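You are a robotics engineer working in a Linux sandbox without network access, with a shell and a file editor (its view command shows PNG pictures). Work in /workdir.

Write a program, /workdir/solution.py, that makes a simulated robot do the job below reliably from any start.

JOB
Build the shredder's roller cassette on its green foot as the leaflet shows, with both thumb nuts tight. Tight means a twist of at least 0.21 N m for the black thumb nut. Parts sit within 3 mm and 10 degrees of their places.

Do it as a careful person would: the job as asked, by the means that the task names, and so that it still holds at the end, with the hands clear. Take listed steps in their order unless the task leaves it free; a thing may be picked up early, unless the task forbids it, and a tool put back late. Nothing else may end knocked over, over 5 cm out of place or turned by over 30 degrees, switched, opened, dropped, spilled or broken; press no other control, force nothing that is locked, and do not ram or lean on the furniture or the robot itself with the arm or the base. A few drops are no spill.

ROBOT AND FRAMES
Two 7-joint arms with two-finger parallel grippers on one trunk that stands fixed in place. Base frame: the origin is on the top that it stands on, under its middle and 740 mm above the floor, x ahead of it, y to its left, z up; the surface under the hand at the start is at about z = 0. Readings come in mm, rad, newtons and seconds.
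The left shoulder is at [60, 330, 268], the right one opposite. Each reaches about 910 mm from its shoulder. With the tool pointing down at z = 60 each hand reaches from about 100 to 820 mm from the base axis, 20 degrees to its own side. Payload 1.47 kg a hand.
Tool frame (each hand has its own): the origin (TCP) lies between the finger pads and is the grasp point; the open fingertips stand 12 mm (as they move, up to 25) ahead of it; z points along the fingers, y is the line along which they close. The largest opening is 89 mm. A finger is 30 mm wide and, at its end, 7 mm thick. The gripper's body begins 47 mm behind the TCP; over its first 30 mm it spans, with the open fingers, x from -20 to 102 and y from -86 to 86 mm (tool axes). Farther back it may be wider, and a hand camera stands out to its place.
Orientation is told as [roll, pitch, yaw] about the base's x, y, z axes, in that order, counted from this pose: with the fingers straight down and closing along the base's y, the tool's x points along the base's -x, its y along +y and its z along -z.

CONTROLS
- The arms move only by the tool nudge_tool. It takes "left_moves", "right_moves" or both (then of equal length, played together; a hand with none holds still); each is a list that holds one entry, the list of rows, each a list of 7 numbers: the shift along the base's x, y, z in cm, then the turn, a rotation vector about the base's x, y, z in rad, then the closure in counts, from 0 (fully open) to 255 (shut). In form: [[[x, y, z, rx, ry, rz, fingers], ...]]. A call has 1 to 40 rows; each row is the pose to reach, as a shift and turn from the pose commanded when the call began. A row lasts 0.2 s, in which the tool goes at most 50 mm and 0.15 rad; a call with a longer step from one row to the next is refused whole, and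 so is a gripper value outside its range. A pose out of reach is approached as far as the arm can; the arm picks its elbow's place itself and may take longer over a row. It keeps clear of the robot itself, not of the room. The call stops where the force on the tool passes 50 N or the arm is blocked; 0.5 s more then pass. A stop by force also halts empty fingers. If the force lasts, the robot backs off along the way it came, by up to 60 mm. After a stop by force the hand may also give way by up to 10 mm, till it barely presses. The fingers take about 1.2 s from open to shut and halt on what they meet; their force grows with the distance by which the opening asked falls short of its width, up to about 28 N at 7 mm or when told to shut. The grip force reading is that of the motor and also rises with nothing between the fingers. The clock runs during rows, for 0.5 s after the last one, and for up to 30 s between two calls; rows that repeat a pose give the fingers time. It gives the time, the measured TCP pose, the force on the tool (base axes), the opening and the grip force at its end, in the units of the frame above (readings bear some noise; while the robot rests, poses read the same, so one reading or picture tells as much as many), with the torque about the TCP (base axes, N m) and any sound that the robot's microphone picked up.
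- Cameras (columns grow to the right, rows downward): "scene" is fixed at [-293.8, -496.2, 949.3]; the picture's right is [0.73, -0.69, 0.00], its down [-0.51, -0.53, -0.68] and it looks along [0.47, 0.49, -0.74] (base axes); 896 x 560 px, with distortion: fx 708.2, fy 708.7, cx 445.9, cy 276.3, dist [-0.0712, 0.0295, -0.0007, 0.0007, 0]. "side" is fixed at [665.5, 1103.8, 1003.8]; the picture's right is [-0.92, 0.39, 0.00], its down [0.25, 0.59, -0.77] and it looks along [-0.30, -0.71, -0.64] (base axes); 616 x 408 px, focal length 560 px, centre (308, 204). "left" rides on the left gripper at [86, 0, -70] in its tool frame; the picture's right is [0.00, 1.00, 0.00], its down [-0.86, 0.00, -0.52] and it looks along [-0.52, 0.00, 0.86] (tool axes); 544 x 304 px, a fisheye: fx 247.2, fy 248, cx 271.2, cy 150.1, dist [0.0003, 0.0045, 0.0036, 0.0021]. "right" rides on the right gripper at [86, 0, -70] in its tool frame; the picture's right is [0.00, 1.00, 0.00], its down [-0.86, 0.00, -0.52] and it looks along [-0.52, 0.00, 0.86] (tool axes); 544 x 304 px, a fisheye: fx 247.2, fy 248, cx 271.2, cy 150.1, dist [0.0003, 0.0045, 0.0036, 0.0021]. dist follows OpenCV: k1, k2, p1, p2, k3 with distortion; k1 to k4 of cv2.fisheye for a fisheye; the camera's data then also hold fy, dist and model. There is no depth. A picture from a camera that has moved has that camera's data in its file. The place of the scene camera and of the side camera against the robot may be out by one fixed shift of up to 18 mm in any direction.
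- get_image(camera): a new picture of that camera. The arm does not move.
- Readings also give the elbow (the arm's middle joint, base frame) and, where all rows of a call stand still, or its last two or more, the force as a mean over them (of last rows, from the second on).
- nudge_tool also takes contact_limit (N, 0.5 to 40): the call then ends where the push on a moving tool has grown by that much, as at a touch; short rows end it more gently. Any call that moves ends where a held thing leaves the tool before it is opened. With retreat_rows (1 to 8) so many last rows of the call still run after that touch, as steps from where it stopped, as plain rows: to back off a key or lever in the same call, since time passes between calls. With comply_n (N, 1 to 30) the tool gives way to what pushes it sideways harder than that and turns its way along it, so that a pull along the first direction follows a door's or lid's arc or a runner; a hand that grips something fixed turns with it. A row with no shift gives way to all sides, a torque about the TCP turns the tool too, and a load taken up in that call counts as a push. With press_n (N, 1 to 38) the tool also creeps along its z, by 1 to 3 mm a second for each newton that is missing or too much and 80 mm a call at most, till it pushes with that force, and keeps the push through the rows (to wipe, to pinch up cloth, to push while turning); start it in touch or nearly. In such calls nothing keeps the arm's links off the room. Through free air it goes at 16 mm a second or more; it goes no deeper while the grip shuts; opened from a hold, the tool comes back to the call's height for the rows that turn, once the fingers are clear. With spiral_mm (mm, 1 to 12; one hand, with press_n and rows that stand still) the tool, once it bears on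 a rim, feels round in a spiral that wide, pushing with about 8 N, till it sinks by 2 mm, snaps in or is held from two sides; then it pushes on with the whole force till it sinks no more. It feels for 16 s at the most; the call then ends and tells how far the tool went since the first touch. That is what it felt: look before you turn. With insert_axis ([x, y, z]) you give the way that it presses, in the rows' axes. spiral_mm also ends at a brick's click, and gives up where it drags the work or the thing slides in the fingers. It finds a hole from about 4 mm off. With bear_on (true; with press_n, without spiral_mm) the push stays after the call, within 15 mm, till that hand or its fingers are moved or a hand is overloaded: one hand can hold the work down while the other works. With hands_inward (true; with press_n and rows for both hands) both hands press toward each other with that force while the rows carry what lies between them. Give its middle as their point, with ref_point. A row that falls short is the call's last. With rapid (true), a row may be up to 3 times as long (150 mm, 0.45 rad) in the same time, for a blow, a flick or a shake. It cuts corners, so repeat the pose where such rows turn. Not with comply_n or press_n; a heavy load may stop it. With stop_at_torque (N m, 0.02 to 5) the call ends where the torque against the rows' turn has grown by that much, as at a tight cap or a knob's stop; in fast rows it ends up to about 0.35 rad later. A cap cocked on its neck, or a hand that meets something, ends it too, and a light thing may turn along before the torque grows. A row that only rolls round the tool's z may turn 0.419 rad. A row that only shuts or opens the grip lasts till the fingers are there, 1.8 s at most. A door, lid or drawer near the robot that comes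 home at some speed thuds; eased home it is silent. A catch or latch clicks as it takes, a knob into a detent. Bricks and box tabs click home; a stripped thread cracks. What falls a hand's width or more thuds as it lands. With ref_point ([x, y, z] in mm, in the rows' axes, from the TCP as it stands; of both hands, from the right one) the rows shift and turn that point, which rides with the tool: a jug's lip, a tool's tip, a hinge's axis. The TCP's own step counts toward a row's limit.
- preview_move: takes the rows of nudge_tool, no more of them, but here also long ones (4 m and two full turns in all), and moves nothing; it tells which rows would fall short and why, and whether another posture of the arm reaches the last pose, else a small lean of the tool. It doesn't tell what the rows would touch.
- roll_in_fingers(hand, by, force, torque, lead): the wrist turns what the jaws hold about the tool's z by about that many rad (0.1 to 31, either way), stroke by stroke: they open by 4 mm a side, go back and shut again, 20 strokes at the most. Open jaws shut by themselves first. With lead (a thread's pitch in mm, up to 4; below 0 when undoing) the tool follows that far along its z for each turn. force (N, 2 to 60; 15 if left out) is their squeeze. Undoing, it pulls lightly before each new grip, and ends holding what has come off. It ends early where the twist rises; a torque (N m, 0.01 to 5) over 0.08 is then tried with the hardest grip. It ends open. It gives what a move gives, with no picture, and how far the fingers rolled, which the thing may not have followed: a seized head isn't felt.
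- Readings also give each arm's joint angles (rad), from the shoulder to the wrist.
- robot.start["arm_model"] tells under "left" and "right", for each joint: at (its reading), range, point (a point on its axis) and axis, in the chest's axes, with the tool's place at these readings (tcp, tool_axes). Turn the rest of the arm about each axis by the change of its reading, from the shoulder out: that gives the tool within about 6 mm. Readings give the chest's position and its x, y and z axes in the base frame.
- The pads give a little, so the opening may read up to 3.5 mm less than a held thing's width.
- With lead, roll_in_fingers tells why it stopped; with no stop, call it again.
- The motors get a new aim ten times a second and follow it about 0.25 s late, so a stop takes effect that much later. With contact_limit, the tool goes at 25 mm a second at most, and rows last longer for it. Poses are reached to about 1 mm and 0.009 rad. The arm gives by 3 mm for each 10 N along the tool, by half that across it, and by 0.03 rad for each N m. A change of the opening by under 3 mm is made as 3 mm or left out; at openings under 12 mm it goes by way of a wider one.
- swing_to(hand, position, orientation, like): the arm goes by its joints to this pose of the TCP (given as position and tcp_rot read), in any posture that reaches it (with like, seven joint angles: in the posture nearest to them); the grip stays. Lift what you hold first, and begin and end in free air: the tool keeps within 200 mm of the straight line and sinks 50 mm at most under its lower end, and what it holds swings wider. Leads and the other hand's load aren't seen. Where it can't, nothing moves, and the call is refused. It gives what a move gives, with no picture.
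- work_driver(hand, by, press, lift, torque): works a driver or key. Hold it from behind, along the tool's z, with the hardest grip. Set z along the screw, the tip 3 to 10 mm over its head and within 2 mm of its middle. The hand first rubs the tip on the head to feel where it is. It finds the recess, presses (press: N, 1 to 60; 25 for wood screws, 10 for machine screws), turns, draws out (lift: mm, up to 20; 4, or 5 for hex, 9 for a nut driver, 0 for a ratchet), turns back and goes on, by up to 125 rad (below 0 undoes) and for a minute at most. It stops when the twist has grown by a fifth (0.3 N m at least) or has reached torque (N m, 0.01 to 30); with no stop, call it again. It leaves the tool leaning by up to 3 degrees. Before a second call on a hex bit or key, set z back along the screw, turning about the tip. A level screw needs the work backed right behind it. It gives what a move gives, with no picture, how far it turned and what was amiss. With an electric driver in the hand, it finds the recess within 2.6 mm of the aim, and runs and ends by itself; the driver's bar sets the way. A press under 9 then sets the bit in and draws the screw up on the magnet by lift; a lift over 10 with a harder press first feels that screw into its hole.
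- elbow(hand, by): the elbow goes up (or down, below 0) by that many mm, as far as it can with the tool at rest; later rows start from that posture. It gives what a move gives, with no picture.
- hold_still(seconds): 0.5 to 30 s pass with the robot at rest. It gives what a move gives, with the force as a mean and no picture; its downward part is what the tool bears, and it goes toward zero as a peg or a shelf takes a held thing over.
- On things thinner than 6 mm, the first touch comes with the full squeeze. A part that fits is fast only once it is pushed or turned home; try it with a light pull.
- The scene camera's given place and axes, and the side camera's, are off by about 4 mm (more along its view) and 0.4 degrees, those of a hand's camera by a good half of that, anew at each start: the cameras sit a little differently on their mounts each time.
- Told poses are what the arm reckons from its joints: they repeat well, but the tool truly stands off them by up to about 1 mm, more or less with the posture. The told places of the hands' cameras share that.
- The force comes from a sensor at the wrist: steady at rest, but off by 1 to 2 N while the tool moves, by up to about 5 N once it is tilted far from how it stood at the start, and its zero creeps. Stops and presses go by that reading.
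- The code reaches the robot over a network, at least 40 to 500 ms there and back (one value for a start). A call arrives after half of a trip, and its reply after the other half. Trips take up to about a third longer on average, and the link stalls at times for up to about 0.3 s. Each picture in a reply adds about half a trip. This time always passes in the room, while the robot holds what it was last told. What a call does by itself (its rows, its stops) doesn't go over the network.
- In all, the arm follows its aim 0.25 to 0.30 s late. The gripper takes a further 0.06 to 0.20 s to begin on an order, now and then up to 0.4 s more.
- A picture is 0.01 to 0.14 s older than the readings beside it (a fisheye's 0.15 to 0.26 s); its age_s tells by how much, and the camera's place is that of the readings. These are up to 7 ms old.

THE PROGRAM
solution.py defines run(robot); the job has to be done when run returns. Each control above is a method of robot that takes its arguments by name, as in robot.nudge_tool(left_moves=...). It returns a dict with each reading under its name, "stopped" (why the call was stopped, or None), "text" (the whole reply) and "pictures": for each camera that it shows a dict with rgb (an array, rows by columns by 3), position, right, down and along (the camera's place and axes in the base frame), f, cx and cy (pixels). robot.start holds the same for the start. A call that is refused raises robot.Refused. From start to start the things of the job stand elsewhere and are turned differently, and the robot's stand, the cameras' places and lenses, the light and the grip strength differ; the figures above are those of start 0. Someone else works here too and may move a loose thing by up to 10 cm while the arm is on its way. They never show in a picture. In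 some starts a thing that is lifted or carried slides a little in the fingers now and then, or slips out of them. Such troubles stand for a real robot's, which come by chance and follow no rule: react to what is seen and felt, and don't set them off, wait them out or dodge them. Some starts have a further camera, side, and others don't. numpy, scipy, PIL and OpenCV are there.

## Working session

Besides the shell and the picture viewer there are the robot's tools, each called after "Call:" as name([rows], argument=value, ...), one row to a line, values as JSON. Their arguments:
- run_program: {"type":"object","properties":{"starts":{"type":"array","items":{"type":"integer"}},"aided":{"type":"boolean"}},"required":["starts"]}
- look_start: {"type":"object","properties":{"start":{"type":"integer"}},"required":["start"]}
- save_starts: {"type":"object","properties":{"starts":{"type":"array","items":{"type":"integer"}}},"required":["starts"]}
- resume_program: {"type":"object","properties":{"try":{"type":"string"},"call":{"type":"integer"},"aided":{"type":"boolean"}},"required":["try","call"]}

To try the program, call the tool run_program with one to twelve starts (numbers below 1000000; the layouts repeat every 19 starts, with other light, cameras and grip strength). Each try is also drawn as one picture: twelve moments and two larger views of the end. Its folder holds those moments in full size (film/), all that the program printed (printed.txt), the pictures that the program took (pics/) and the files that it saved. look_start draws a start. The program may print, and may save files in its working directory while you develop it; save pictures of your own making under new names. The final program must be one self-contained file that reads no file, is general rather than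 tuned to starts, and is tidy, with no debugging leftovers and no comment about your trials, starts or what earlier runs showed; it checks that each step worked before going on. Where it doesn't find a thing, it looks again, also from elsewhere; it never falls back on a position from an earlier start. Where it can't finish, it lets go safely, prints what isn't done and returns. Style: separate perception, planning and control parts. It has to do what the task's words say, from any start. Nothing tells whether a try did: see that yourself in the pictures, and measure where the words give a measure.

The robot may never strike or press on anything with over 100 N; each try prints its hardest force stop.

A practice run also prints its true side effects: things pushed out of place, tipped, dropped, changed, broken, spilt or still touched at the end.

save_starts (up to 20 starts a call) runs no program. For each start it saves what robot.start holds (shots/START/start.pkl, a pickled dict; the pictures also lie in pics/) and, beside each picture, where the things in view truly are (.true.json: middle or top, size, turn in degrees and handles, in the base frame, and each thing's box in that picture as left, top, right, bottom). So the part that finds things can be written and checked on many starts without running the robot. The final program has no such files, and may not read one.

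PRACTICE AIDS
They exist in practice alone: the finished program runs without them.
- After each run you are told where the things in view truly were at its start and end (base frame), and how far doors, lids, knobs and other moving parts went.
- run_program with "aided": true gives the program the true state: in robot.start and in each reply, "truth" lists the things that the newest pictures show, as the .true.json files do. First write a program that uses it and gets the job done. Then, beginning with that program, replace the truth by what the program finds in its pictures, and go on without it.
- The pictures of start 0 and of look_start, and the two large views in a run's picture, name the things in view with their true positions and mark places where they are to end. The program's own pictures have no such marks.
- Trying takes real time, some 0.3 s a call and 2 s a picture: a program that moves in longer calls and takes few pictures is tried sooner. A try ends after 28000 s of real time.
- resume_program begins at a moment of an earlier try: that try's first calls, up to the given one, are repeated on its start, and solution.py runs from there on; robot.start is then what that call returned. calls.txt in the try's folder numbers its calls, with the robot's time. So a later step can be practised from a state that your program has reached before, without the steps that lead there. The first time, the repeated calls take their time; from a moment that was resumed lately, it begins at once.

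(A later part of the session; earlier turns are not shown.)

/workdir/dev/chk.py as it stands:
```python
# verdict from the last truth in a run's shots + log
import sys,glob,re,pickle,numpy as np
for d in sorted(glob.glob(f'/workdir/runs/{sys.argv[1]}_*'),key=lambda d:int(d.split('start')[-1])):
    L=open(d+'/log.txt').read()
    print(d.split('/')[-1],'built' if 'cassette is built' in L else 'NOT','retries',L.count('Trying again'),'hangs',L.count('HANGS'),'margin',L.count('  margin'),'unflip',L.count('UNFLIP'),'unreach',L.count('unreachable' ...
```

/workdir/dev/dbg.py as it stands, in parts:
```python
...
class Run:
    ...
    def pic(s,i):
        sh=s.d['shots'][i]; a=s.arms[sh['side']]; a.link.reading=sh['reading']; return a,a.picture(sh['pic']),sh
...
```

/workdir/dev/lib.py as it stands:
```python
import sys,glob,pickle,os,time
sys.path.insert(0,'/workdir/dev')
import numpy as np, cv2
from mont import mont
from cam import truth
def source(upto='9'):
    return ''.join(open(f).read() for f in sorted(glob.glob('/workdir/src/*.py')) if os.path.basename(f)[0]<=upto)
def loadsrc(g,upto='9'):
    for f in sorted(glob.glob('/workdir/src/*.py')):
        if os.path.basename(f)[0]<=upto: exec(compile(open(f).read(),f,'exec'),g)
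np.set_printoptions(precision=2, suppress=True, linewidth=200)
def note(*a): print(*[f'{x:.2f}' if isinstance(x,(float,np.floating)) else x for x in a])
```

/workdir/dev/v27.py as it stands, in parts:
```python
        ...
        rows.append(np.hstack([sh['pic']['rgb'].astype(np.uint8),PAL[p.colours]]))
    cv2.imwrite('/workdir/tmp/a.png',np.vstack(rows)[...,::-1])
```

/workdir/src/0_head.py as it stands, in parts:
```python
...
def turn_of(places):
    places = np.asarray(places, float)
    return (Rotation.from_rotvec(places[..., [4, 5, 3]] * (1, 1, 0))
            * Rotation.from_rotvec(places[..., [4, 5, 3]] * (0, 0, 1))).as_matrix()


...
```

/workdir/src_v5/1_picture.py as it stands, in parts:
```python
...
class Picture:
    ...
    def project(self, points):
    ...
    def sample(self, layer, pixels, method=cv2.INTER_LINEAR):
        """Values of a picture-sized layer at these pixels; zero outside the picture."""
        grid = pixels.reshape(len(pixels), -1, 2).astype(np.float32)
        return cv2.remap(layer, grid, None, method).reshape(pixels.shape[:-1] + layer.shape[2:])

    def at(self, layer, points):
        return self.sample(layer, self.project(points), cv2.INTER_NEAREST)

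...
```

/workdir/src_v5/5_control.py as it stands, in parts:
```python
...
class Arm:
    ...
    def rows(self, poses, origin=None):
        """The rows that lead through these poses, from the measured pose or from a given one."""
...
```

```bash
cd /workdir/dev; python3 chk.py 050; cat v19.py; for s in 54 57 58; do echo "== $s"; python3 v19.py 050_start$s | cut -c1-150; done | head -120
```

```text
050_start45 built retries 0 hangs 0 margin 0 unflip 0 unreach 2 ['0.30', '0.30'] ['1093']
050_start51 built retries 1 hangs 1 margin 0 unflip 0 unreach 0 ['0.30', '0.25'] ['1164']
050_start52 built retries 1 hangs 1 margin 0 unflip 0 unreach 0 ['0.27', '0.25'] ['1278']
050_start53 built retries 0 hangs 0 margin 0 unflip 0 unreach 0 ['0.24', '0.27'] ['1166']
050_start54 built retries 4 hangs 0 margin 0 unflip 0 unreach 0 ['0.30', '0.25'] ['1370']
050_start55 built retries 2 hangs 1 margin 0 unflip 0 unreach 0 ['0.27', '0.30'] ['1289']
050_start56 built retries 0 hangs 1 margin 0 unflip 0 unreach 0 ['0.30', '0.25'] ['1237']
050_start57 built retries 5 hangs 0 margin 0 unflip 0 unreach 0 ['0.25', '0.24'] ['1730']
050_start58 built retries 1 hangs 0 margin 0 unflip 0 unreach 0 ['0.30', '0.25'] ['1231']
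050_start59 built retries 0 hangs 1 margin 0 unflip 0 unreach 0 ['0.24', '0.25'] ['1437']
050_start60 built retries 2 hangs 1 margin 0 unflip 0 unreach 1 ['0.30', '0.27'] ['1492']
050_start61 built retries 1 hangs 0 margin 0 unflip 0 unreach 0 ['0.30', '0.27'] ['1570']
# compact story of a run's recoveries
import sys,re
for run in sys.argv[1].split(','):
    out=[]; lo=float(sys.argv[2]) if len(sys.argv)>2 else 0; hi=float(sys.argv[3]) if len(sys.argv)>3 else 1e9; on=False
    for l in open(f'/workdir/runs/{run}/log.txt'):
        l=l.strip(); w=l.split()
        if not w: continue
        num=lambda s:[float(x) for x in re.findall(r'-?\d+\.?\d*',s)]
        if w[0]=='STEP':
            on=lo<=float(w[-1])<=hi
            if on: out.append('\n'+' '.join(w[1:-3])+' @'+w[-1].split('.')[0])
        elif not on: continue
        elif w[0]=='DROP': out.append('DROP%s'%[int(x) for x in num(l)[-3:]])
        elif w[0]=='CASE': out.append('c'+w[1]+('' if w[2]=='True' else '-'))
        elif w[0]=='stray': out.append('m'+w[-5])
        elif w[0]=='STRAY': v=num(l); out.append('(%d,%d,%d%s)'%(v[0],v[1],v[2],' flat' if not any(v[4:]) else ''))
        elif w[0]=='grip': out.append('g'+w[1])
        elif w[0]=='righting': v=num(l); out.append('R%.1f>%.1f/%d'%(v[4],v[5],v[6]))
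        elif w[0]=='PRINT' and 'practice' not in l: out.append('!'+l[6:].replace('Trying again, as ','').replace('did not get where it was sent','NOGO')[:48])
        elif w[0] in('UNFLIP','HANGS','unreachable','rubbed','touched'): out.append(w[0][:6])
    print(run,' '.join(out))
== 54
050_start54 
gear @105 g48.1 
gear @142 g38.9 !the fingers missed the gear. 
gear @164 m0.52/10/25 (180,255,0 flat) g48.1 g48.1 
gear cover @250 g54.0 g54.0 
ring @318 g54.8 !the left hand NOGO (stopped in row 12 (left hand 
ring @343 m0.95/0/0 (380,318,0 flat) g54.8 
spacer @408 g29.6 
ring @440 g54.8 
spacer @479 g29.6 
ring @516 g54.8 
spacer @549 g29.6 
ring @580 g55.1 g54.8 !the left hand NOGO (stopped in row 7 (left hand) 
ring @625 m0.96/0/0 (273,583,0 flat) g54.8 
spacer @683 g29.2 
ring @721 g54.8 g54.8 
spacer @783 g29.6 
end plate @824 g50.0 
bush @862 g24.1 
bush @890 g24.1 !the left hand NOGO (stopped in row 15 (left hand 
bush @914 m1.05/7/67 (447,232,7) g24.1 R-0.4>0.8/3 m1.29/1/4 (442,526,0 flat) g24.1 
thumb nut @1018 g27.8 !A thumb nut is tightened to 0.30 N m. 
thumb nut @1180 g28.1 !A thumb nut is tightened to 0.25 N m. !The cassette is built and both thumb nuts are ti !sim 1370 s, real 1375 s, cpu 75 s, 699
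== 57
050_start57 
gear @121 g48.0 g48.0 
gear @198 g48.0 g48.0 !the left hand NOGO (stopped in row 15 (left hand 
gear @247 m0.63/-0/0 (380,340,0 flat) g39.2 !the fingers missed the gear. 
gear @294 m0.63/0/0 (416,297,0 flat) g48.0 
gear cover @363 g54.0 !the right hand NOGO (stopped in row 9 (right han 
gear cover @390 m0.87/-0/0 (413,-167,0 flat) g54.0 !the right hand NOGO (stopped in row 6 (right han 
gear cover @439 m0.87/0/0 (415,-166,0 flat) g54.0 
ring @530 g54.8 
spacer @578 g29.2 
ring @613 g54.8 
spacer @651 g29.6 
ring @696 g54.8 
spacer @739 g29.6 
ring @783 g54.8 
spacer @845 g29.6 
ring @886 g54.8 
spacer @930 g29.2 g29.6 
end plate @1002 g50.0 
bush @1039 g24.0 
bush @1079 g24.0 
thumb nut @1112 g27.6 !A thumb nut is tightened to 0.25 N m. 
thumb nut @1336 g28.0 !the right hand NOGO (stopped in row 10 (right ha 
thumb nut @1357 m0.93/-1/0 (252,-58,17) g28.0 R-0.6>0.9/24 m1.09/1/8 (456,150,0 flat) g28.0 !A thumb nut is tightened to 0.24 N m. !The cassette is bu
== 58
050_start58 
gear @116 g47.9 
gear @164 g47.9 g47.9 
gear cover @232 !the fingers did not get down to the gear cover. 
gear cover @252 m0.88/0/0 (303,-206,0 flat) g54.1 
ring @335 g54.8 
spacer @378 g29.7 
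ring @413 g55.1 
spacer @448 g29.7 
ring @487 g54.8 
spacer @524 g29.7 
ring @560 g54.8 
spacer @599 g29.7 
ring @637 g55.1 
spacer @669 g29.7 g29.7 
end plate @726 g50.2 
bush @771 g24.1 
bush @809 g24.1 
thumb nut @848 g28.1 !A thumb nut is tightened to 0.30 N m. 
thumb nut @1020 g28.1 !A thumb nut is tightened to 0.25 N m. !The cassette is built and both thumb nuts are ti !sim 1231 s, real 1298 s, cpu 68 s, 569
```

Call:
run_program(starts=[62,63,64,65,66,67,68,69,70,71,72,73], aided=true)

```text
start 62: the program ran to its end; ended at 1572 s after 664 calls; force stops 0; side effects: none; picture: runs/051_start62/film.png
truly, at the start (base frame, mm): cream gear middle [434.0, 398.0, 6.0], turned 133.0 degrees; cream gear middle [244.0, 457.0, 6.0], turned -157.0 degrees; black gear cover middle [171.0, -42.0, 4.0], turned 6.0 degrees; ribbed steel ring middle [556.0, 412.0, 6.0], turned 172.0 degrees; blue spacer middle [479.0, -68.0, 6.0], turned 16.0 degrees; ribbed steel ring middle [392.0, -110.0, 6.0], turned -102.0 degrees; blue spacer middle [116.0, -256.0, 6.0], turned 13.0 degrees; ribbed steel ring middle [253.0, 326.0, 6.0], turned 60.0 degrees; blue spacer middle [507.0, 6.0, 6.0], turned -171.0 degrees; ribbed steel ring middle [153.0, 152.0, 6.0], turned 119.0 degrees; blue spacer middle [434.0, -221.0, 6.0], turned 122.0 degrees; ribbed steel ring middle [366.0, 235.0, 6.0], turned 134.0 degrees; blue spacer middle [378.0, -357.0, 6.0], turned -155.0 degrees; green end plate middle [551.0, -286.0, 5.0], turned 107.0 degrees; bronze bush middle [224.0, 35.0, 9.0], turned -76.0 degrees; bronze bush middle [411.0, 77.0, 9.0], turned 169.0 degrees
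truly, at the end (base frame, mm): cream gear middle [330.0, 72.0, 24.0], turned 90.0 degrees; cream gear middle [330.0, 28.0, 24.0], turned 159.0 degrees; black gear cover middle [330.0, 50.0, 35.0], turned 90.0 degrees; ribbed steel ring middle [330.0, 72.0, 67.0], turned 92.0 degrees; blue spacer middle [330.0, 72.0, 56.0], turned 45.0 degrees; ribbed steel ring middle [330.0, 72.0, 45.0], turned -89.0 degrees; ribbed steel ring middle [330.0, 28.0, 78.0], turned 39.0 degrees; blue spacer middle [330.0, 72.0, 78.0], turned -175.0 degrees; ribbed steel ring middle [330.0, 72.0, 89.0], turned 151.0 degrees; blue spacer middle [330.0, 28.0, 67.0], turned 122.0 degrees; ribbed steel ring middle [330.0, 28.0, 56.0], turned 97.0 degrees; blue spacer middle [330.0, 28.0, 45.0], turned -136.0 degrees; green end plate middle [330.0, 50.0, 101.0], turned 90.0 degrees; bronze bush middle [330.0, 72.0, 106.0], turned -106.0 degrees; bronze bush middle [330.0, 28.0, 106.0], turned -103.0 degrees; black thumb nut middle [330.0, 125.0, 115.0], turned 57.0 degrees
Trying again, as the fingers missed the gear.
Trying again, as the right hand did not get where it was sent (stopped in row 17 (right hand): the held thing left the tool; the commanded pose is now the measured one).
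Trying again, as the gear cover left the fingers.
Trying again, as the left hand did not get where it was sent (stopped in row 5 (left hand): the held thing left the tool; the commanded pose is now the measured one).
A thumb nut is tightened to 0.25 N m.
A thumb nut is tightened to 0.25 N m.
The cassette is built and both thumb nuts are tight.
sim 1572 s, real 1375 s, cpu 71 s, 664 calls, 108 pics

start 63: the program ran to its end; ended at 1496 s after 631 calls; force stops 0; side effects: none; picture: runs/051_start63/film.png
truly, at the start (base frame, mm): cream gear middle [475.0, 154.0, 6.0], turned -90.0 degrees; cream gear middle [275.0, 199.0, 6.0], turned 132.0 degrees; black gear cover middle [235.0, -235.0, 4.0], turned 51.0 degrees; ribbed steel ring middle [186.0, 308.0, 6.0], turned -166.0 degrees; blue spacer middle [565.0, -234.0, 6.0], turned -116.0 degrees; ribbed steel ring middle [158.0, 27.0, 6.0], turned -97.0 degrees; blue spacer middle [435.0, -14.0, 6.0], turned 9.0 degrees; ribbed steel ring middle [370.0, 220.0, 6.0], turned -85.0 degrees; blue spacer middle [506.0, -60.0, 6.0], turned 18.0 degrees; ribbed steel ring middle [568.0, 410.0, 6.0], turned 112.0 degrees; blue spacer middle [239.0, -18.0, 6.0], turned -4.0 degrees; ribbed steel ring middle [389.0, 373.0, 6.0], turned 66.0 degrees; blue spacer middle [562.0, -302.0, 6.0], turned 146.0 degrees; green end plate middle [429.0, -158.0, 5.0], turned -98.0 degrees; bronze bush middle [302.0, 372.0, 9.0], turned 130.0 degrees; bronze bush middle [179.0, 432.0, 9.0], turned 111.0 degrees
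truly, at the end (base frame, mm): cream gear middle [330.0, 28.0, 24.0], turned -16.0 degrees; cream gear middle [330.0, 72.0, 24.0], turned 148.0 degrees; black gear cover middle [330.0, 50.0, 35.0], turned 90.0 degrees; ribbed steel ring middle [330.0, 72.0, 89.0], turned -149.0 degrees; blue spacer middle [330.0, 72.0, 78.0], turned -42.0 degrees; ribbed steel ring middle [330.0, 72.0, 45.0], turned -30.0 degrees; blue spacer middle [330.0, 72.0, 56.0], turned -6.0 degrees; ribbed steel ring middle [330.0, 28.0, 78.0], turned -79.0 degrees; blue spacer middle [330.0, 29.0, 89.0], turned 63.0 degrees; ribbed steel ring middle [330.0, 72.0, 67.0], turned 31.0 degrees; blue spacer middle [330.0, 28.0, 67.0], turned -1.0 degrees; ribbed steel ring middle [330.0, 28.0, 56.0], turned -19.0 degrees; blue spacer middle [330.0, 28.0, 45.0], turned 142.0 degrees; green end plate middle [330.0, 50.0, 101.0], turned -90.0 degrees; bronze bush middle [330.0, 72.0, 106.0], turned 115.0 degrees; bronze bush middle [330.0, 28.0, 106.0], turned 63.0 degrees
Trying again, as the left hand did not get where it was sent (stopped in row 6 (left hand): the held thing left the tool; the commanded pose is now the measured one).
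Trying again, as the left hand did not get where it was sent (stopped in row 6 (left hand): the held thing left the tool; the commanded pose is now the measured one).
A thumb nut is tightened to 0.25 N m.
A thumb nut is tightened to 0.25 N m.
The cassette is built and both thumb nuts are tight.
sim 1496 s, real 1331 s, cpu 65 s, 631 calls, 106 pics

start 64: the program ran to its end; ended at 1239 s after 582 calls; force stops 0; side effects: none; picture: runs/051_start64/film.png
truly, at the start (base frame, mm): cream gear middle [447.0, 406.0, 6.0], turned 132.0 degrees; cream gear middle [652.0, 267.0, 6.0], turned 133.0 degrees; black gear cover middle [11.0, 174.0, 4.0], turned 141.0 degrees; ribbed steel ring middle [488.0, 582.0, 6.0], turned 61.0 degrees; blue spacer middle [56.0, -101.0, 6.0], turned -13.0 degrees; ribbed steel ring middle [312.0, 534.0, 6.0], turned -35.0 degrees; blue spacer middle [218.0, 295.0, 6.0], turned 121.0 degrees; ribbed steel ring middle [610.0, 395.0, 6.0], turned 94.0 degrees; blue spacer middle [158.0, 166.0, 6.0], turned -92.0 degrees; ribbed steel ring middle [642.0, 553.0, 6.0], turned -98.0 degrees; blue spacer middle [200.0, 119.0, 6.0], turned -63.0 degrees; ribbed steel ring middle [283.0, 351.0, 6.0], turned 160.0 degrees; blue spacer middle [131.0, -2.0, 6.0], turned 134.0 degrees; green end plate middle [240.0, -176.0, 5.0], turned -44.0 degrees; bronze bush middle [559.0, 442.0, 9.0], turned 121.0 degrees; bronze bush middle [371.0, 387.0, 9.0], turned 166.0 degrees
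truly, at the end (base frame, mm): cream gear middle [355.0, 242.0, 24.0], turned 44.0 degrees; cream gear middle [324.0, 211.0, 24.0], turned 55.0 degrees; black gear cover middle [339.0, 226.0, 35.0], turned 45.0 degrees; ribbed steel ring middle [355.0, 242.0, 45.0], turned -17.0 degrees; blue spacer middle [355.0, 242.0, 56.0], turned 108.0 degrees; ribbed steel ring middle [355.0, 242.0, 67.0], turned -136.0 degrees; blue spacer middle [325.0, 210.0, 89.0], turned 75.0 degrees; ribbed steel ring middle [324.0, 211.0, 56.0], turned 56.0 degrees; blue spacer middle [323.0, 211.0, 67.0], turned -109.0 degrees; ribbed steel ring middle [355.0, 242.0, 89.0], turned 166.0 degrees; blue spacer middle [324.0, 210.0, 45.0], turned -110.0 degrees; ribbed steel ring middle [324.0, 211.0, 78.0], turned 114.0 degrees; blue spacer middle [355.0, 241.0, 78.0], turned 136.0 degrees; green end plate middle [340.0, 226.0, 101.0], turned -135.0 degrees; bronze bush middle [355.0, 242.0, 106.0], turned 45.0 degrees; bronze bush middle [324.0, 211.0, 106.0], turned 75.0 degrees
Trying again, as the fingers did not get down to the gear cover.
A thumb nut is tightened to 0.30 N m.
A thumb nut is tightened to 0.30 N m.
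The cassette is built and both thumb nuts are tight.
sim 1239 s, real 1059 s, cpu 68 s, 582 calls, 95 pics

start 65: the program ran to its end; ended at 1316 s after 660 calls; force stops 0; side effects: none; picture: runs/051_start65/film.png
truly, at the start (base frame, mm): cream gear middle [463.0, 191.0, 6.0], turned -17.0 degrees; cream gear middle [258.0, 331.0, 6.0], turned -110.0 degrees; black gear cover middle [313.0, -122.0, 4.0], turned -95.0 degrees; ribbed steel ring middle [127.0, 435.0, 6.0], turned -91.0 degrees; blue spacer middle [179.0, 0.0, 6.0], turned -78.0 degrees; ribbed steel ring middle [210.0, 113.0, 6.0], turned 114.0 degrees; blue spacer middle [449.0, 12.0, 6.0], turned 81.0 degrees; ribbed steel ring middle [358.0, 297.0, 6.0], turned -107.0 degrees; blue spacer middle [125.0, 21.0, 6.0], turned 21.0 degrees; ribbed steel ring middle [313.0, 438.0, 6.0], turned -107.0 degrees; blue spacer middle [523.0, -32.0, 6.0], turned 80.0 degrees; ribbed steel ring middle [467.0, 351.0, 6.0], turned 17.0 degrees; blue spacer middle [333.0, -256.0, 6.0], turned 46.0 degrees; green end plate middle [562.0, -165.0, 5.0], turned 90.0 degrees; bronze bush middle [252.0, 205.0, 9.0], turned -148.0 degrees; bronze bush middle [516.0, 477.0, 9.0], turned 89.0 degrees
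truly, at the end (base frame, mm): cream gear middle [330.0, 78.0, 24.0], turned -140.0 degrees; cream gear middle [330.0, 122.0, 24.0], turned -150.0 degrees; black gear cover middle [330.0, 100.0, 35.0], turned -90.0 degrees; ribbed steel ring middle [330.0, 122.0, 89.0], turned -150.0 degrees; blue spacer middle [330.0, 122.0, 56.0], turned -123.0 degrees; ribbed steel ring middle [330.0, 122.0, 67.0], turned 90.0 degrees; blue spacer middle [330.0, 79.0, 45.0], turned 81.0 degrees; ribbed steel ring middle [330.0, 78.0, 56.0], turned -139.0 degrees; blue spacer middle [330.0, 78.0, 89.0], turned 29.0 degrees; ribbed steel ring middle [330.0, 122.0, 45.0], turned -149.0 degrees; blue spacer middle [330.0, 123.0, 78.0], turned 136.0 degrees; ribbed steel ring middle [330.0, 78.0, 78.0], turned -20.0 degrees; blue spacer middle [330.0, 79.0, 67.0], turned 45.0 degrees; green end plate middle [330.0, 100.0, 101.0], turned 90.0 degrees; bronze bush middle [330.0, 78.0, 106.0], turned -57.0 degrees; bronze bush middle [330.0, 122.0, 106.0], turned -1.0 degrees
Trying again, as the gear is no longer where it was.
Trying again, as the left hand did not get where it was sent (stopped in row 17 (left hand): the held thing left the tool; the commanded pose is now the measured one).
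Trying again, as the right hand did not get where it was sent (stopped in row 6 (right hand): the held thing left the tool; the commanded pose is now the measured one).
Trying again, as the left hand did not get where it was sent (stopped in row 6 (left hand): the held thing left the tool; the commanded pose is now the measured one).
A thumb nut is tightened to 0.30 N m.
A thumb nut is tightened to 0.27 N m.
The cassette is built and both thumb nuts are tight.
sim 1316 s, real 1189 s, cpu 74 s, 660 calls, 115 pics

start 66: the program ran to its end; ended at 1382 s after 642 calls; force stops 0; side effects: none; picture: runs/051_start66/film.png
truly, at the start (base frame, mm): cream gear middle [424.0, 57.0, 6.0], turned 40.0 degrees; cream gear middle [408.0, 169.0, 6.0], turned -82.0 degrees; black gear cover middle [247.0, -298.0, 4.0], turned -46.0 degrees; ribbed steel ring middle [187.0, 122.0, 6.0], turned 114.0 degrees; blue spacer middle [424.0, -42.0, 6.0], turned -99.0 degrees; ribbed steel ring middle [406.0, 434.0, 6.0], turned 98.0 degrees; blue spacer middle [447.0, -373.0, 6.0], turned 28.0 degrees; ribbed steel ring middle [488.0, 145.0, 6.0], turned -109.0 degrees; blue spacer middle [185.0, -161.0, 6.0], turned -123.0 degrees; ribbed steel ring middle [199.0, 293.0, 6.0], turned 37.0 degrees; blue spacer middle [488.0, -43.0, 6.0], turned -7.0 degrees; ribbed steel ring middle [501.0, 311.0, 6.0], turned 29.0 degrees; blue spacer middle [390.0, -350.0, 6.0], turned 134.0 degrees; green end plate middle [565.0, -227.0, 5.0], turned -55.0 degrees; bronze bush middle [345.0, 269.0, 9.0], turned -175.0 degrees; bronze bush middle [227.0, 218.0, 9.0], turned -38.0 degrees
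truly, at the end (base frame, mm): cream gear middle [330.0, 72.0, 24.0], turned 91.0 degrees; cream gear middle [330.0, 28.0, 24.0], turned -20.0 degrees; black gear cover middle [330.0, 50.0, 35.0], turned 90.0 degrees; ribbed steel ring middle [330.0, 72.0, 45.0], turned 149.0 degrees; blue spacer middle [329.0, 28.0, 45.0], turned -99.0 degrees; ribbed steel ring middle [330.0, 28.0, 56.0], turned 101.0 degrees; blue spacer middle [330.0, 72.0, 56.0], turned 132.0 degrees; ribbed steel ring middle [330.0, 28.0, 78.0], turned -80.0 degrees; blue spacer middle [330.0, 28.0, 89.0], turned -144.0 degrees; ribbed steel ring middle [330.0, 72.0, 89.0], turned 31.0 degrees; blue spacer middle [330.0, 72.0, 78.0], turned 83.0 degrees; ribbed steel ring middle [330.0, 72.0, 67.0], turned -89.0 degrees; blue spacer middle [330.0, 28.0, 67.0], turned 158.0 degrees; green end plate middle [330.0, 50.0, 101.0], turned -90.0 degrees; bronze bush middle [330.0, 72.0, 106.0], turned 139.0 degrees; bronze bush middle [330.0, 28.0, 106.0], turned -36.0 degrees
Trying again, as the ring is no longer where it was.
Trying again, as the right hand did not get where it was sent (stopped in row 11 (right hand): the held thing left the tool; the commanded pose is now the measured one).
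A thumb nut is tightened to 0.27 N m.
A thumb nut is tightened to 0.24 N m.
The cassette is built and both thumb nuts are tight.
sim 1382 s, real 1258 s, cpu 63 s, 642 calls, 109 pics

start 67: the program ran to its end; ended at 1257 s after 603 calls; force stops 0; side effects: none; picture: runs/051_start67/film.png
truly, at the start (base frame, mm): cream gear middle [151.0, 70.0, 6.0], turned 124.0 degrees; cream gear middle [229.0, 359.0, 6.0], turned 5.0 degrees; black gear cover middle [201.0, -104.0, 4.0], turned -119.0 degrees; ribbed steel ring middle [155.0, 205.0, 6.0], turned 115.0 degrees; blue spacer middle [219.0, -277.0, 6.0], turned 132.0 degrees; ribbed steel ring middle [338.0, 331.0, 6.0], turned -165.0 degrees; blue spacer middle [378.0, 248.0, 6.0], turned 159.0 degrees; ribbed steel ring middle [448.0, 239.0, 6.0], turned -72.0 degrees; blue spacer middle [235.0, -342.0, 6.0], turned -123.0 degrees; ribbed steel ring middle [301.0, 465.0, 6.0], turned -144.0 degrees; blue spacer middle [380.0, 83.0, 6.0], turned -116.0 degrees; ribbed steel ring middle [171.0, 528.0, 6.0], turned 152.0 degrees; blue spacer middle [327.0, -134.0, 6.0], turned -85.0 degrees; green end plate middle [410.0, -173.0, 5.0], turned 75.0 degrees; bronze bush middle [412.0, 148.0, 9.0], turned -176.0 degrees; bronze bush middle [474.0, 49.0, 9.0], turned 146.0 degrees
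truly, at the end (base frame, mm): cream gear middle [280.0, 172.0, 24.0], turned 150.0 degrees; cream gear middle [280.0, 128.0, 24.0], turned -20.0 degrees; black gear cover middle [280.0, 150.0, 35.0], turned -90.0 degrees; ribbed steel ring middle [280.0, 172.0, 89.0], turned 89.0 degrees; blue spacer middle [280.0, 129.0, 89.0], turned 150.0 degrees; ribbed steel ring middle [280.0, 128.0, 56.0], turned 160.0 degrees; blue spacer middle [280.0, 128.0, 67.0], turned 160.0 degrees; ribbed steel ring middle [280.0, 172.0, 67.0], turned -29.0 degrees; blue spacer middle [279.0, 172.0, 78.0], turned -120.0 degrees; ribbed steel ring middle [280.0, 172.0, 45.0], turned 150.0 degrees; blue spacer middle [280.0, 172.0, 56.0], turned -117.0 degrees; ribbed steel ring middle [280.0, 128.0, 78.0], turned 101.0 degrees; blue spacer middle [280.0, 128.0, 45.0], turned -89.0 degrees; green end plate middle [280.0, 150.0, 101.0], turned 90.0 degrees; bronze bush middle [280.0, 172.0, 106.0], turned -176.0 degrees; bronze bush middle [280.0, 128.0, 106.0], turned -163.0 degrees
Trying again, as the fingers missed the ring.
A thumb nut is tightened to 0.30 N m.
A thumb nut is tightened to 0.30 N m.
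The cassette is built and both thumb nuts are tight.
sim 1257 s, real 1098 s, cpu 62 s, 603 calls, 95 pics

start 68: the program ran to its end; ended at 1378 s after 603 calls; force stops 0; side effects: none; picture: runs/051_start68/film.png
truly, at the start (base frame, mm): cream gear middle [271.0, -39.0, 6.0], turned 114.0 degrees; cream gear middle [135.0, -163.0, 6.0], turned 34.0 degrees; black gear cover middle [175.0, -514.0, 4.0], turned 28.0 degrees; ribbed steel ring middle [139.0, -5.0, 6.0], turned 100.0 degrees; blue spacer middle [487.0, -200.0, 6.0], turned -95.0 degrees; ribbed steel ring middle [457.0, -347.0, 6.0], turned -172.0 degrees; blue spacer middle [180.0, -266.0, 6.0], turned 87.0 degrees; ribbed steel ring middle [235.0, 66.0, 6.0], turned 78.0 degrees; blue spacer middle [337.0, -616.0, 6.0], turned -77.0 degrees; ribbed steel ring middle [367.0, 69.0, 6.0], turned -13.0 degrees; blue spacer middle [280.0, -677.0, 6.0], turned 103.0 degrees; ribbed steel ring middle [612.0, 40.0, 6.0], turned -172.0 degrees; blue spacer middle [167.0, -347.0, 6.0], turned 34.0 degrees; green end plate middle [459.0, -592.0, 5.0], turned -108.0 degrees; bronze bush middle [334.0, -505.0, 9.0], turned -150.0 degrees; bronze bush middle [442.0, -38.0, 9.0], turned 74.0 degrees
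truly, at the end (base frame, mm): cream gear middle [330.0, -228.0, 24.0], turned 90.0 degrees; cream gear middle [330.0, -272.0, 24.0], turned 41.0 degrees; black gear cover middle [330.0, -249.0, 35.0], turned 90.0 degrees; ribbed steel ring middle [330.0, -272.0, 78.0], turned -140.0 degrees; blue spacer middle [330.0, -272.0, 67.0], turned -96.0 degrees; ribbed steel ring middle [330.0, -272.0, 56.0], turned -140.0 degrees; blue spacer middle [330.0, -228.0, 78.0], turned 116.0 degrees; ribbed steel ring middle [330.0, -228.0, 67.0], turned 91.0 degrees; blue spacer middle [331.0, -272.0, 45.0], turned -15.0 degrees; ribbed steel ring middle [330.0, -228.0, 45.0], turned -31.0 degrees; blue spacer middle [330.0, -228.0, 56.0], turned 179.0 degrees; ribbed steel ring middle [330.0, -228.0, 89.0], turned 153.0 degrees; blue spacer middle [330.0, -272.0, 89.0], turned 47.0 degrees; green end plate middle [330.0, -250.0, 101.0], turned -90.0 degrees; bronze bush middle [330.0, -272.0, 106.0], turned -135.0 degrees; bronze bush middle [330.0, -228.0, 106.0], turned 68.0 degrees
Trying again, as the right hand did not get where it was sent (stopped in row 8 (right hand): the held thing left the tool; the commanded pose is now the measured one).
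A thumb nut is tightened to 0.24 N m.
A thumb nut is tightened to 0.24 N m.
The cassette is built and both thumb nuts are tight.
sim 1378 s, real 1307 s, cpu 55 s, 603 calls, 97 pics

start 69: the program ran to its end; ended at 1208 s after 600 calls; force stops 0; side effects: none; picture: runs/051_start69/film.png
truly, at the start (base frame, mm): cream gear middle [498.0, 121.0, 6.0], turned -84.0 degrees; cream gear middle [251.0, 391.0, 6.0], turned 151.0 degrees; black gear cover middle [137.0, -132.0, 4.0], turned -103.0 degrees; ribbed steel ring middle [404.0, 423.0, 6.0], turned -82.0 degrees; blue spacer middle [227.0, -1.0, 6.0], turned 167.0 degrees; ribbed steel ring middle [94.0, 228.0, 6.0], turned 54.0 degrees; blue spacer middle [261.0, -257.0, 6.0], turned -159.0 degrees; ribbed steel ring middle [556.0, 410.0, 6.0], turned -81.0 degrees; blue spacer middle [368.0, -384.0, 6.0], turned -158.0 degrees; ribbed steel ring middle [234.0, 247.0, 6.0], turned 104.0 degrees; blue spacer middle [288.0, -314.0, 6.0], turned 138.0 degrees; ribbed steel ring middle [417.0, 270.0, 6.0], turned 125.0 degrees; blue spacer middle [401.0, -216.0, 6.0], turned 63.0 degrees; green end plate middle [457.0, -83.0, 5.0], turned 61.0 degrees; bronze bush middle [422.0, 102.0, 9.0], turned 30.0 degrees; bronze bush middle [302.0, -111.0, 9.0], turned 90.0 degrees
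truly, at the end (base frame, mm): cream gear middle [330.0, 28.0, 24.0], turned -22.0 degrees; cream gear middle [330.0, 72.0, 24.0], turned 150.0 degrees; black gear cover middle [330.0, 50.0, 35.0], turned -90.0 degrees; ribbed steel ring middle [330.0, 72.0, 67.0], turned -90.0 degrees; blue spacer middle [329.0, 28.0, 45.0], turned 167.0 degrees; ribbed steel ring middle [330.0, 72.0, 89.0], turned 31.0 degrees; blue spacer middle [330.0, 28.0, 89.0], turned -163.0 degrees; ribbed steel ring middle [330.0, 28.0, 56.0], turned -79.0 degrees; blue spacer middle [330.0, 28.0, 67.0], turned -143.0 degrees; ribbed steel ring middle [330.0, 28.0, 78.0], turned 100.0 degrees; blue spacer middle [330.0, 72.0, 78.0], turned 136.0 degrees; ribbed steel ring middle [330.0, 72.0, 45.0], turned 90.0 degrees; blue spacer middle [330.0, 72.0, 56.0], turned 77.0 degrees; green end plate middle [330.0, 50.0, 101.0], turned 90.0 degrees; bronze bush middle [330.0, 28.0, 106.0], turned 92.0 degrees; bronze bush middle [330.0, 72.0, 106.0], turned 60.0 degrees
A thumb nut is tightened to 0.30 N m.
A thumb nut is tightened to 0.30 N m.
The cassette is built and both thumb nuts are tight.
sim 1208 s, real 1034 s, cpu 62 s, 600 calls, 99 pics

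start 70: the program ran to its end; ended at 1354 s after 616 calls; force stops 0; side effects: none; picture: runs/051_start70/film.png
truly, at the start (base frame, mm): cream gear middle [446.0, 65.0, 6.0], turned -172.0 degrees; cream gear middle [152.0, 454.0, 6.0], turned -161.0 degrees; black gear cover middle [111.0, -73.0, 4.0], turned 94.0 degrees; ribbed steel ring middle [304.0, 293.0, 6.0], turned -122.0 degrees; blue spacer middle [510.0, -372.0, 6.0], turned 26.0 degrees; ribbed steel ring middle [219.0, 150.0, 6.0], turned -20.0 degrees; blue spacer middle [324.0, -330.0, 6.0], turned -68.0 degrees; ribbed steel ring middle [231.0, 26.0, 6.0], turned 136.0 degrees; blue spacer middle [517.0, -184.0, 6.0], turned -60.0 degrees; ribbed steel ring middle [354.0, 538.0, 6.0], turned 81.0 degrees; blue spacer middle [434.0, 133.0, 6.0], turned 148.0 degrees; ribbed steel ring middle [517.0, 359.0, 6.0], turned -77.0 degrees; blue spacer middle [290.0, -128.0, 6.0], turned 86.0 degrees; green end plate middle [448.0, -187.0, 5.0], turned 86.0 degrees; bronze bush middle [278.0, 440.0, 9.0], turned -170.0 degrees; bronze bush middle [465.0, 210.0, 9.0], turned 54.0 degrees
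truly, at the end (base frame, mm): cream gear middle [330.0, 122.0, 24.0], turned -150.0 degrees; cream gear middle [330.0, 78.0, 24.0], turned 160.0 degrees; black gear cover middle [330.0, 100.0, 35.0], turned 90.0 degrees; ribbed steel ring middle [330.0, 122.0, 89.0], turned 150.0 degrees; blue spacer middle [330.0, 122.0, 78.0], turned 41.0 degrees; ribbed steel ring middle [330.0, 122.0, 45.0], turned -30.0 degrees; blue spacer middle [330.0, 122.0, 56.0], turned -51.0 degrees; ribbed steel ring middle [330.0, 122.0, 67.0], turned 92.0 degrees; blue spacer middle [329.0, 78.0, 89.0], turned 30.0 degrees; ribbed steel ring middle [330.0, 78.0, 56.0], turned 40.0 degrees; blue spacer middle [330.0, 78.0, 45.0], turned 104.0 degrees; ribbed steel ring middle [330.0, 78.0, 78.0], turned -81.0 degrees; blue spacer middle [330.0, 78.0, 67.0], turned 71.0 degrees; green end plate middle [330.0, 100.0, 101.0], turned 90.0 degrees; bronze bush middle [330.0, 78.0, 106.0], turned 160.0 degrees; bronze bush middle [330.0, 122.0, 106.0], turned 54.0 degrees
Trying again, as the left hand did not get where it was sent (stopped in row 15 (left hand): the held thing left the tool; the commanded pose is now the measured one).
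Trying again, as the fingers missed the ring.
A thumb nut is tightened to 0.27 N m.
A thumb nut is tightened to 0.25 N m.
The cassette is built and both thumb nuts are tight.
sim 1354 s, real 1204 s, cpu 76 s, 616 calls, 104 pics

start 71: the program ran to its end; ended at 1439 s after 763 calls; force stops 0; side effects: none; picture: runs/051_start71/film.png
truly, at the start (base frame, mm): cream gear middle [135.0, 202.0, 6.0], turned -95.0 degrees; cream gear middle [369.0, 450.0, 6.0], turned -138.0 degrees; black gear cover middle [313.0, -76.0, 4.0], turned -79.0 degrees; ribbed steel ring middle [483.0, 284.0, 6.0], turned -80.0 degrees; blue spacer middle [110.0, 38.0, 6.0], turned -177.0 degrees; ribbed steel ring middle [315.0, 325.0, 6.0], turned 44.0 degrees; blue spacer middle [167.0, 93.0, 6.0], turned 24.0 degrees; ribbed steel ring middle [252.0, 419.0, 6.0], turned 160.0 degrees; blue spacer middle [358.0, -296.0, 6.0], turned -87.0 degrees; ribbed steel ring middle [475.0, 550.0, 6.0], turned -144.0 degrees; blue spacer middle [134.0, -146.0, 6.0], turned 4.0 degrees; ribbed steel ring middle [483.0, 463.0, 6.0], turned -3.0 degrees; blue spacer middle [229.0, -246.0, 6.0], turned -173.0 degrees; green end plate middle [561.0, -140.0, 5.0], turned 24.0 degrees; bronze bush middle [249.0, 151.0, 9.0], turned 146.0 degrees; bronze bush middle [498.0, 375.0, 9.0], turned -12.0 degrees
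truly, at the end (base frame, mm): cream gear middle [330.0, 128.0, 24.0], turned -140.0 degrees; cream gear middle [330.0, 172.0, 24.0], turned 150.0 degrees; black gear cover middle [330.0, 150.0, 35.0], turned -90.0 degrees; ribbed steel ring middle [330.0, 128.0, 78.0], turned -20.0 degrees; ribbed steel ring middle [330.0, 172.0, 67.0], turned 30.0 degrees; blue spacer middle [330.0, 128.0, 45.0], turned 25.0 degrees; ribbed steel ring middle [330.0, 172.0, 89.0], turned 150.0 degrees; blue spacer middle [330.0, 173.0, 56.0], turned -80.0 degrees; ribbed steel ring middle [330.0, 128.0, 56.0], turned 160.0 degrees; ribbed steel ring middle [330.0, 172.0, 45.0], turned -31.0 degrees; blue spacer middle [330.0, 128.0, 67.0], turned -174.0 degrees; green end plate middle [330.0, 150.0, 101.0], turned 90.0 degrees; bronze bush middle [330.0, 128.0, 106.0], turned -136.0 degrees; bronze bush middle [330.0, 172.0, 106.0], turned -13.0 degrees; black thumb nut middle [330.0, 225.0, 115.0], turned -129.0 degrees; black thumb nut middle [330.0, 75.0, 115.0], turned -82.0 degrees
Trying again, as the left hand did not get where it was sent (stopped in row 10 (left hand): the held thing left the tool; the commanded pose is now the measured one).
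Trying again, as the left hand did not get where it was sent (stopped in row 23 (left hand): the held thing left the tool; the commanded pose is now the measured one).
Trying again, as the fingers did not get down to the ring.
Trying again, as the left hand did not get where it was sent (stopped in row 9 (left hand): the held thing left the tool; the commanded pose is now the measured one).
Trying again, as the left hand did not get where it was sent (stopped in row 19 (left hand): the held thing left the tool; the commanded pose is now the measured one).
A thumb nut is tightened to 0.30 N m.
A thumb nut is tightened to 0.30 N m.
The cassette is built and both thumb nuts are tight.
sim 1439 s, real 1217 s, cpu 83 s, 763 calls, 142 pics

start 72: the program ran to its end; ended at 1245 s after 585 calls; force stops 0; side effects: none; picture: runs/051_start72/film.png
truly, at the start (base frame, mm): cream gear middle [278.0, -32.0, 6.0], turned 127.0 degrees; cream gear middle [222.0, 248.0, 6.0], turned 2.0 degrees; black gear cover middle [280.0, -162.0, 4.0], turned 13.0 degrees; ribbed steel ring middle [335.0, 538.0, 6.0], turned -18.0 degrees; blue spacer middle [492.0, -250.0, 6.0], turned -61.0 degrees; ribbed steel ring middle [197.0, 401.0, 6.0], turned 41.0 degrees; blue spacer middle [484.0, 70.0, 6.0], turned -6.0 degrees; ribbed steel ring middle [353.0, 395.0, 6.0], turned 113.0 degrees; blue spacer middle [216.0, 158.0, 6.0], turned -75.0 degrees; ribbed steel ring middle [471.0, 607.0, 6.0], turned -28.0 degrees; blue spacer middle [435.0, -71.0, 6.0], turned 84.0 degrees; ribbed steel ring middle [483.0, 413.0, 6.0], turned -108.0 degrees; blue spacer middle [496.0, -144.0, 6.0], turned -73.0 degrees; green end plate middle [400.0, 57.0, 5.0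], turned 89.0 degrees; bronze bush middle [407.0, 304.0, 9.0], turned 96.0 degrees; bronze bush middle [417.0, 222.0, 9.0], turned 139.0 degrees
truly, at the end (base frame, mm): cream gear middle [330.0, 172.0, 24.0], turned 90.0 degrees; cream gear middle [330.0, 128.0, 24.0], turned 40.0 degrees; black gear cover middle [330.0, 150.0, 35.0], turned 90.0 degrees; ribbed steel ring middle [330.0, 128.0, 78.0], turned -83.0 degrees; ribbed steel ring middle [330.0, 172.0, 89.0], turned -29.0 degrees; blue spacer middle [330.0, 128.0, 89.0], turned 54.0 degrees; ribbed steel ring middle [330.0, 172.0, 45.0], turned 91.0 degrees; blue spacer middle [330.0, 172.0, 56.0], turned -75.0 degrees; ribbed steel ring middle [330.0, 172.0, 67.0], turned -90.0 degrees; blue spacer middle [329.0, 128.0, 45.0], turned 68.0 degrees; ribbed steel ring middle [330.0, 128.0, 56.0], turned -80.0 degrees; green end plate middle [330.0, 150.0, 101.0], turned 90.0 degrees; bronze bush middle [330.0, 172.0, 106.0], turned 96.0 degrees; bronze bush middle [330.0, 128.0, 106.0], turned 49.0 degrees; black thumb nut middle [330.0, 225.0, 115.0], turned -10.0 degrees; black thumb nut middle [330.0, 75.0, 115.0], turned 97.0 degrees
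Trying again, as the fingers missed the ring.
A thumb nut is tightened to 0.25 N m.
A thumb nut is tightened to 0.25 N m.
The cassette is built and both thumb nuts are tight.
sim 1245 s, real 1100 s, cpu 59 s, 585 calls, 97 pics

start 73: the program ran to its end; ended at 1452 s after 732 calls; force stops 0; side effects: none; picture: runs/051_start73/film.png
truly, at the start (base frame, mm): cream gear middle [137.0, 35.0, 6.0], turned 174.0 degrees; cream gear middle [167.0, 350.0, 6.0], turned 36.0 degrees; black gear cover middle [196.0, -297.0, 4.0], turned -73.0 degrees; ribbed steel ring middle [115.0, 476.0, 6.0], turned -121.0 degrees; blue spacer middle [452.0, -79.0, 6.0], turned -21.0 degrees; ribbed steel ring middle [322.0, 281.0, 6.0], turned 173.0 degrees; blue spacer middle [383.0, -92.0, 6.0], turned -23.0 degrees; ribbed steel ring middle [486.0, 418.0, 6.0], turned 166.0 degrees; blue spacer middle [244.0, -80.0, 6.0], turned 174.0 degrees; ribbed steel ring middle [306.0, 424.0, 6.0], turned 68.0 degrees; blue spacer middle [215.0, -142.0, 6.0], turned 17.0 degrees; ribbed steel ring middle [85.0, 169.0, 6.0], turned -34.0 degrees; blue spacer middle [374.0, -34.0, 6.0], turned 125.0 degrees; green end plate middle [417.0, -290.0, 5.0], turned 132.0 degrees; bronze bush middle [401.0, 145.0, 9.0], turned 77.0 degrees; bronze bush middle [355.0, 535.0, 9.0], turned -117.0 degrees
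truly, at the end (base frame, mm): cream gear middle [280.0, 122.0, 24.0], turned -150.0 degrees; cream gear middle [280.0, 78.0, 24.0], turned -20.0 degrees; black gear cover middle [280.0, 100.0, 35.0], turned -90.0 degrees; ribbed steel ring middle [280.0, 78.0, 78.0], turned 158.0 degrees; blue spacer middle [280.0, 78.0, 67.0], turned 9.0 degrees; ribbed steel ring middle [280.0, 78.0, 56.0], turned 160.0 degrees; blue spacer middle [280.0, 122.0, 56.0], turned -59.0 degrees; ribbed steel ring middle [280.0, 122.0, 67.0], turned 91.0 degrees; blue spacer middle [281.0, 78.0, 89.0], turned 160.0 degrees; ribbed steel ring middle [280.0, 122.0, 45.0], turned 30.0 degrees; blue spacer middle [280.0, 122.0, 78.0], turned 4.0 degrees; ribbed steel ring middle [280.0, 122.0, 89.0], turned -31.0 degrees; blue spacer middle [280.0, 78.0, 45.0], turned 125.0 degrees; green end plate middle [280.0, 100.0, 101.0], turned -90.0 degrees; bronze bush middle [280.0, 122.0, 106.0], turned 77.0 degrees; bronze bush middle [280.0, 78.0, 106.0], turned -163.0 degrees
Trying again, as the left hand did not get where it was sent (stopped in row 9 (left hand): the held thing left the tool; the commanded pose is now the measured one).
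Trying again, as the fingers missed the ring.
Trying again, as the left hand did not get where it was sent (stopped in row 8 (left hand): the held thing left the tool; the commanded pose is now the measured one).
A thumb nut is tightened to 0.25 N m.
Trying again, as the left hand did not get where it was sent (stopped in row 5 (left hand): the held thing left the tool; the commanded pose is now the measured one).
A thumb nut is tightened to 0.24 N m.
The cassette is built and both thumb nuts are tight.
sim 1452 s, real 1305 s, cpu 67 s, 732 calls, 127 pics
```

```bash
cd /workdir/dev; cp -r ../src ../src_v6; python3 - <<'E'
from dbg import *
tiles=[]
for name in ('051_start64','051_start68','051_start62'):
    r=Run(name); foot=r.arms['left'].foot; rows=[]
    for i in range(22):
        a,p,sh=r.pic(i)
        eye=(p.position-foot[:3])@turn_of(foot)
        for side in (-1,1):
            slope=(side*eye[0]-39.4)/np.linalg.norm(eye)
            if slope>0.15:
                y,z=np.meshgrid(np.arange(-110,110,0.5),np.arange(26,-8,-0.5))
                P=np.dstack([0*y+side*39.4,y,z])@turn_of(foot).T+foot[:3]
                im=p.sample(p.smooth,p.project(P)).clip(0,255).astype(np.uint8)
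                if p.at(p.usable,P).mean()>0.5:
                    cv2.putText(im,f'{name[-2:]}:{i} {"front" if side<0 else "back"} {slope:.2f}',(2,10),0,0.35,(255,255,0)); rows.append(im)
    tiles.append(np.vstack((rows+[np.zeros_like(rows[0])]*12)[:12]))
cv2.imwrite('/workdir/tmp/a.png',np.hstack(tiles)[...,::-1])
E
```

```text
(no output)
```

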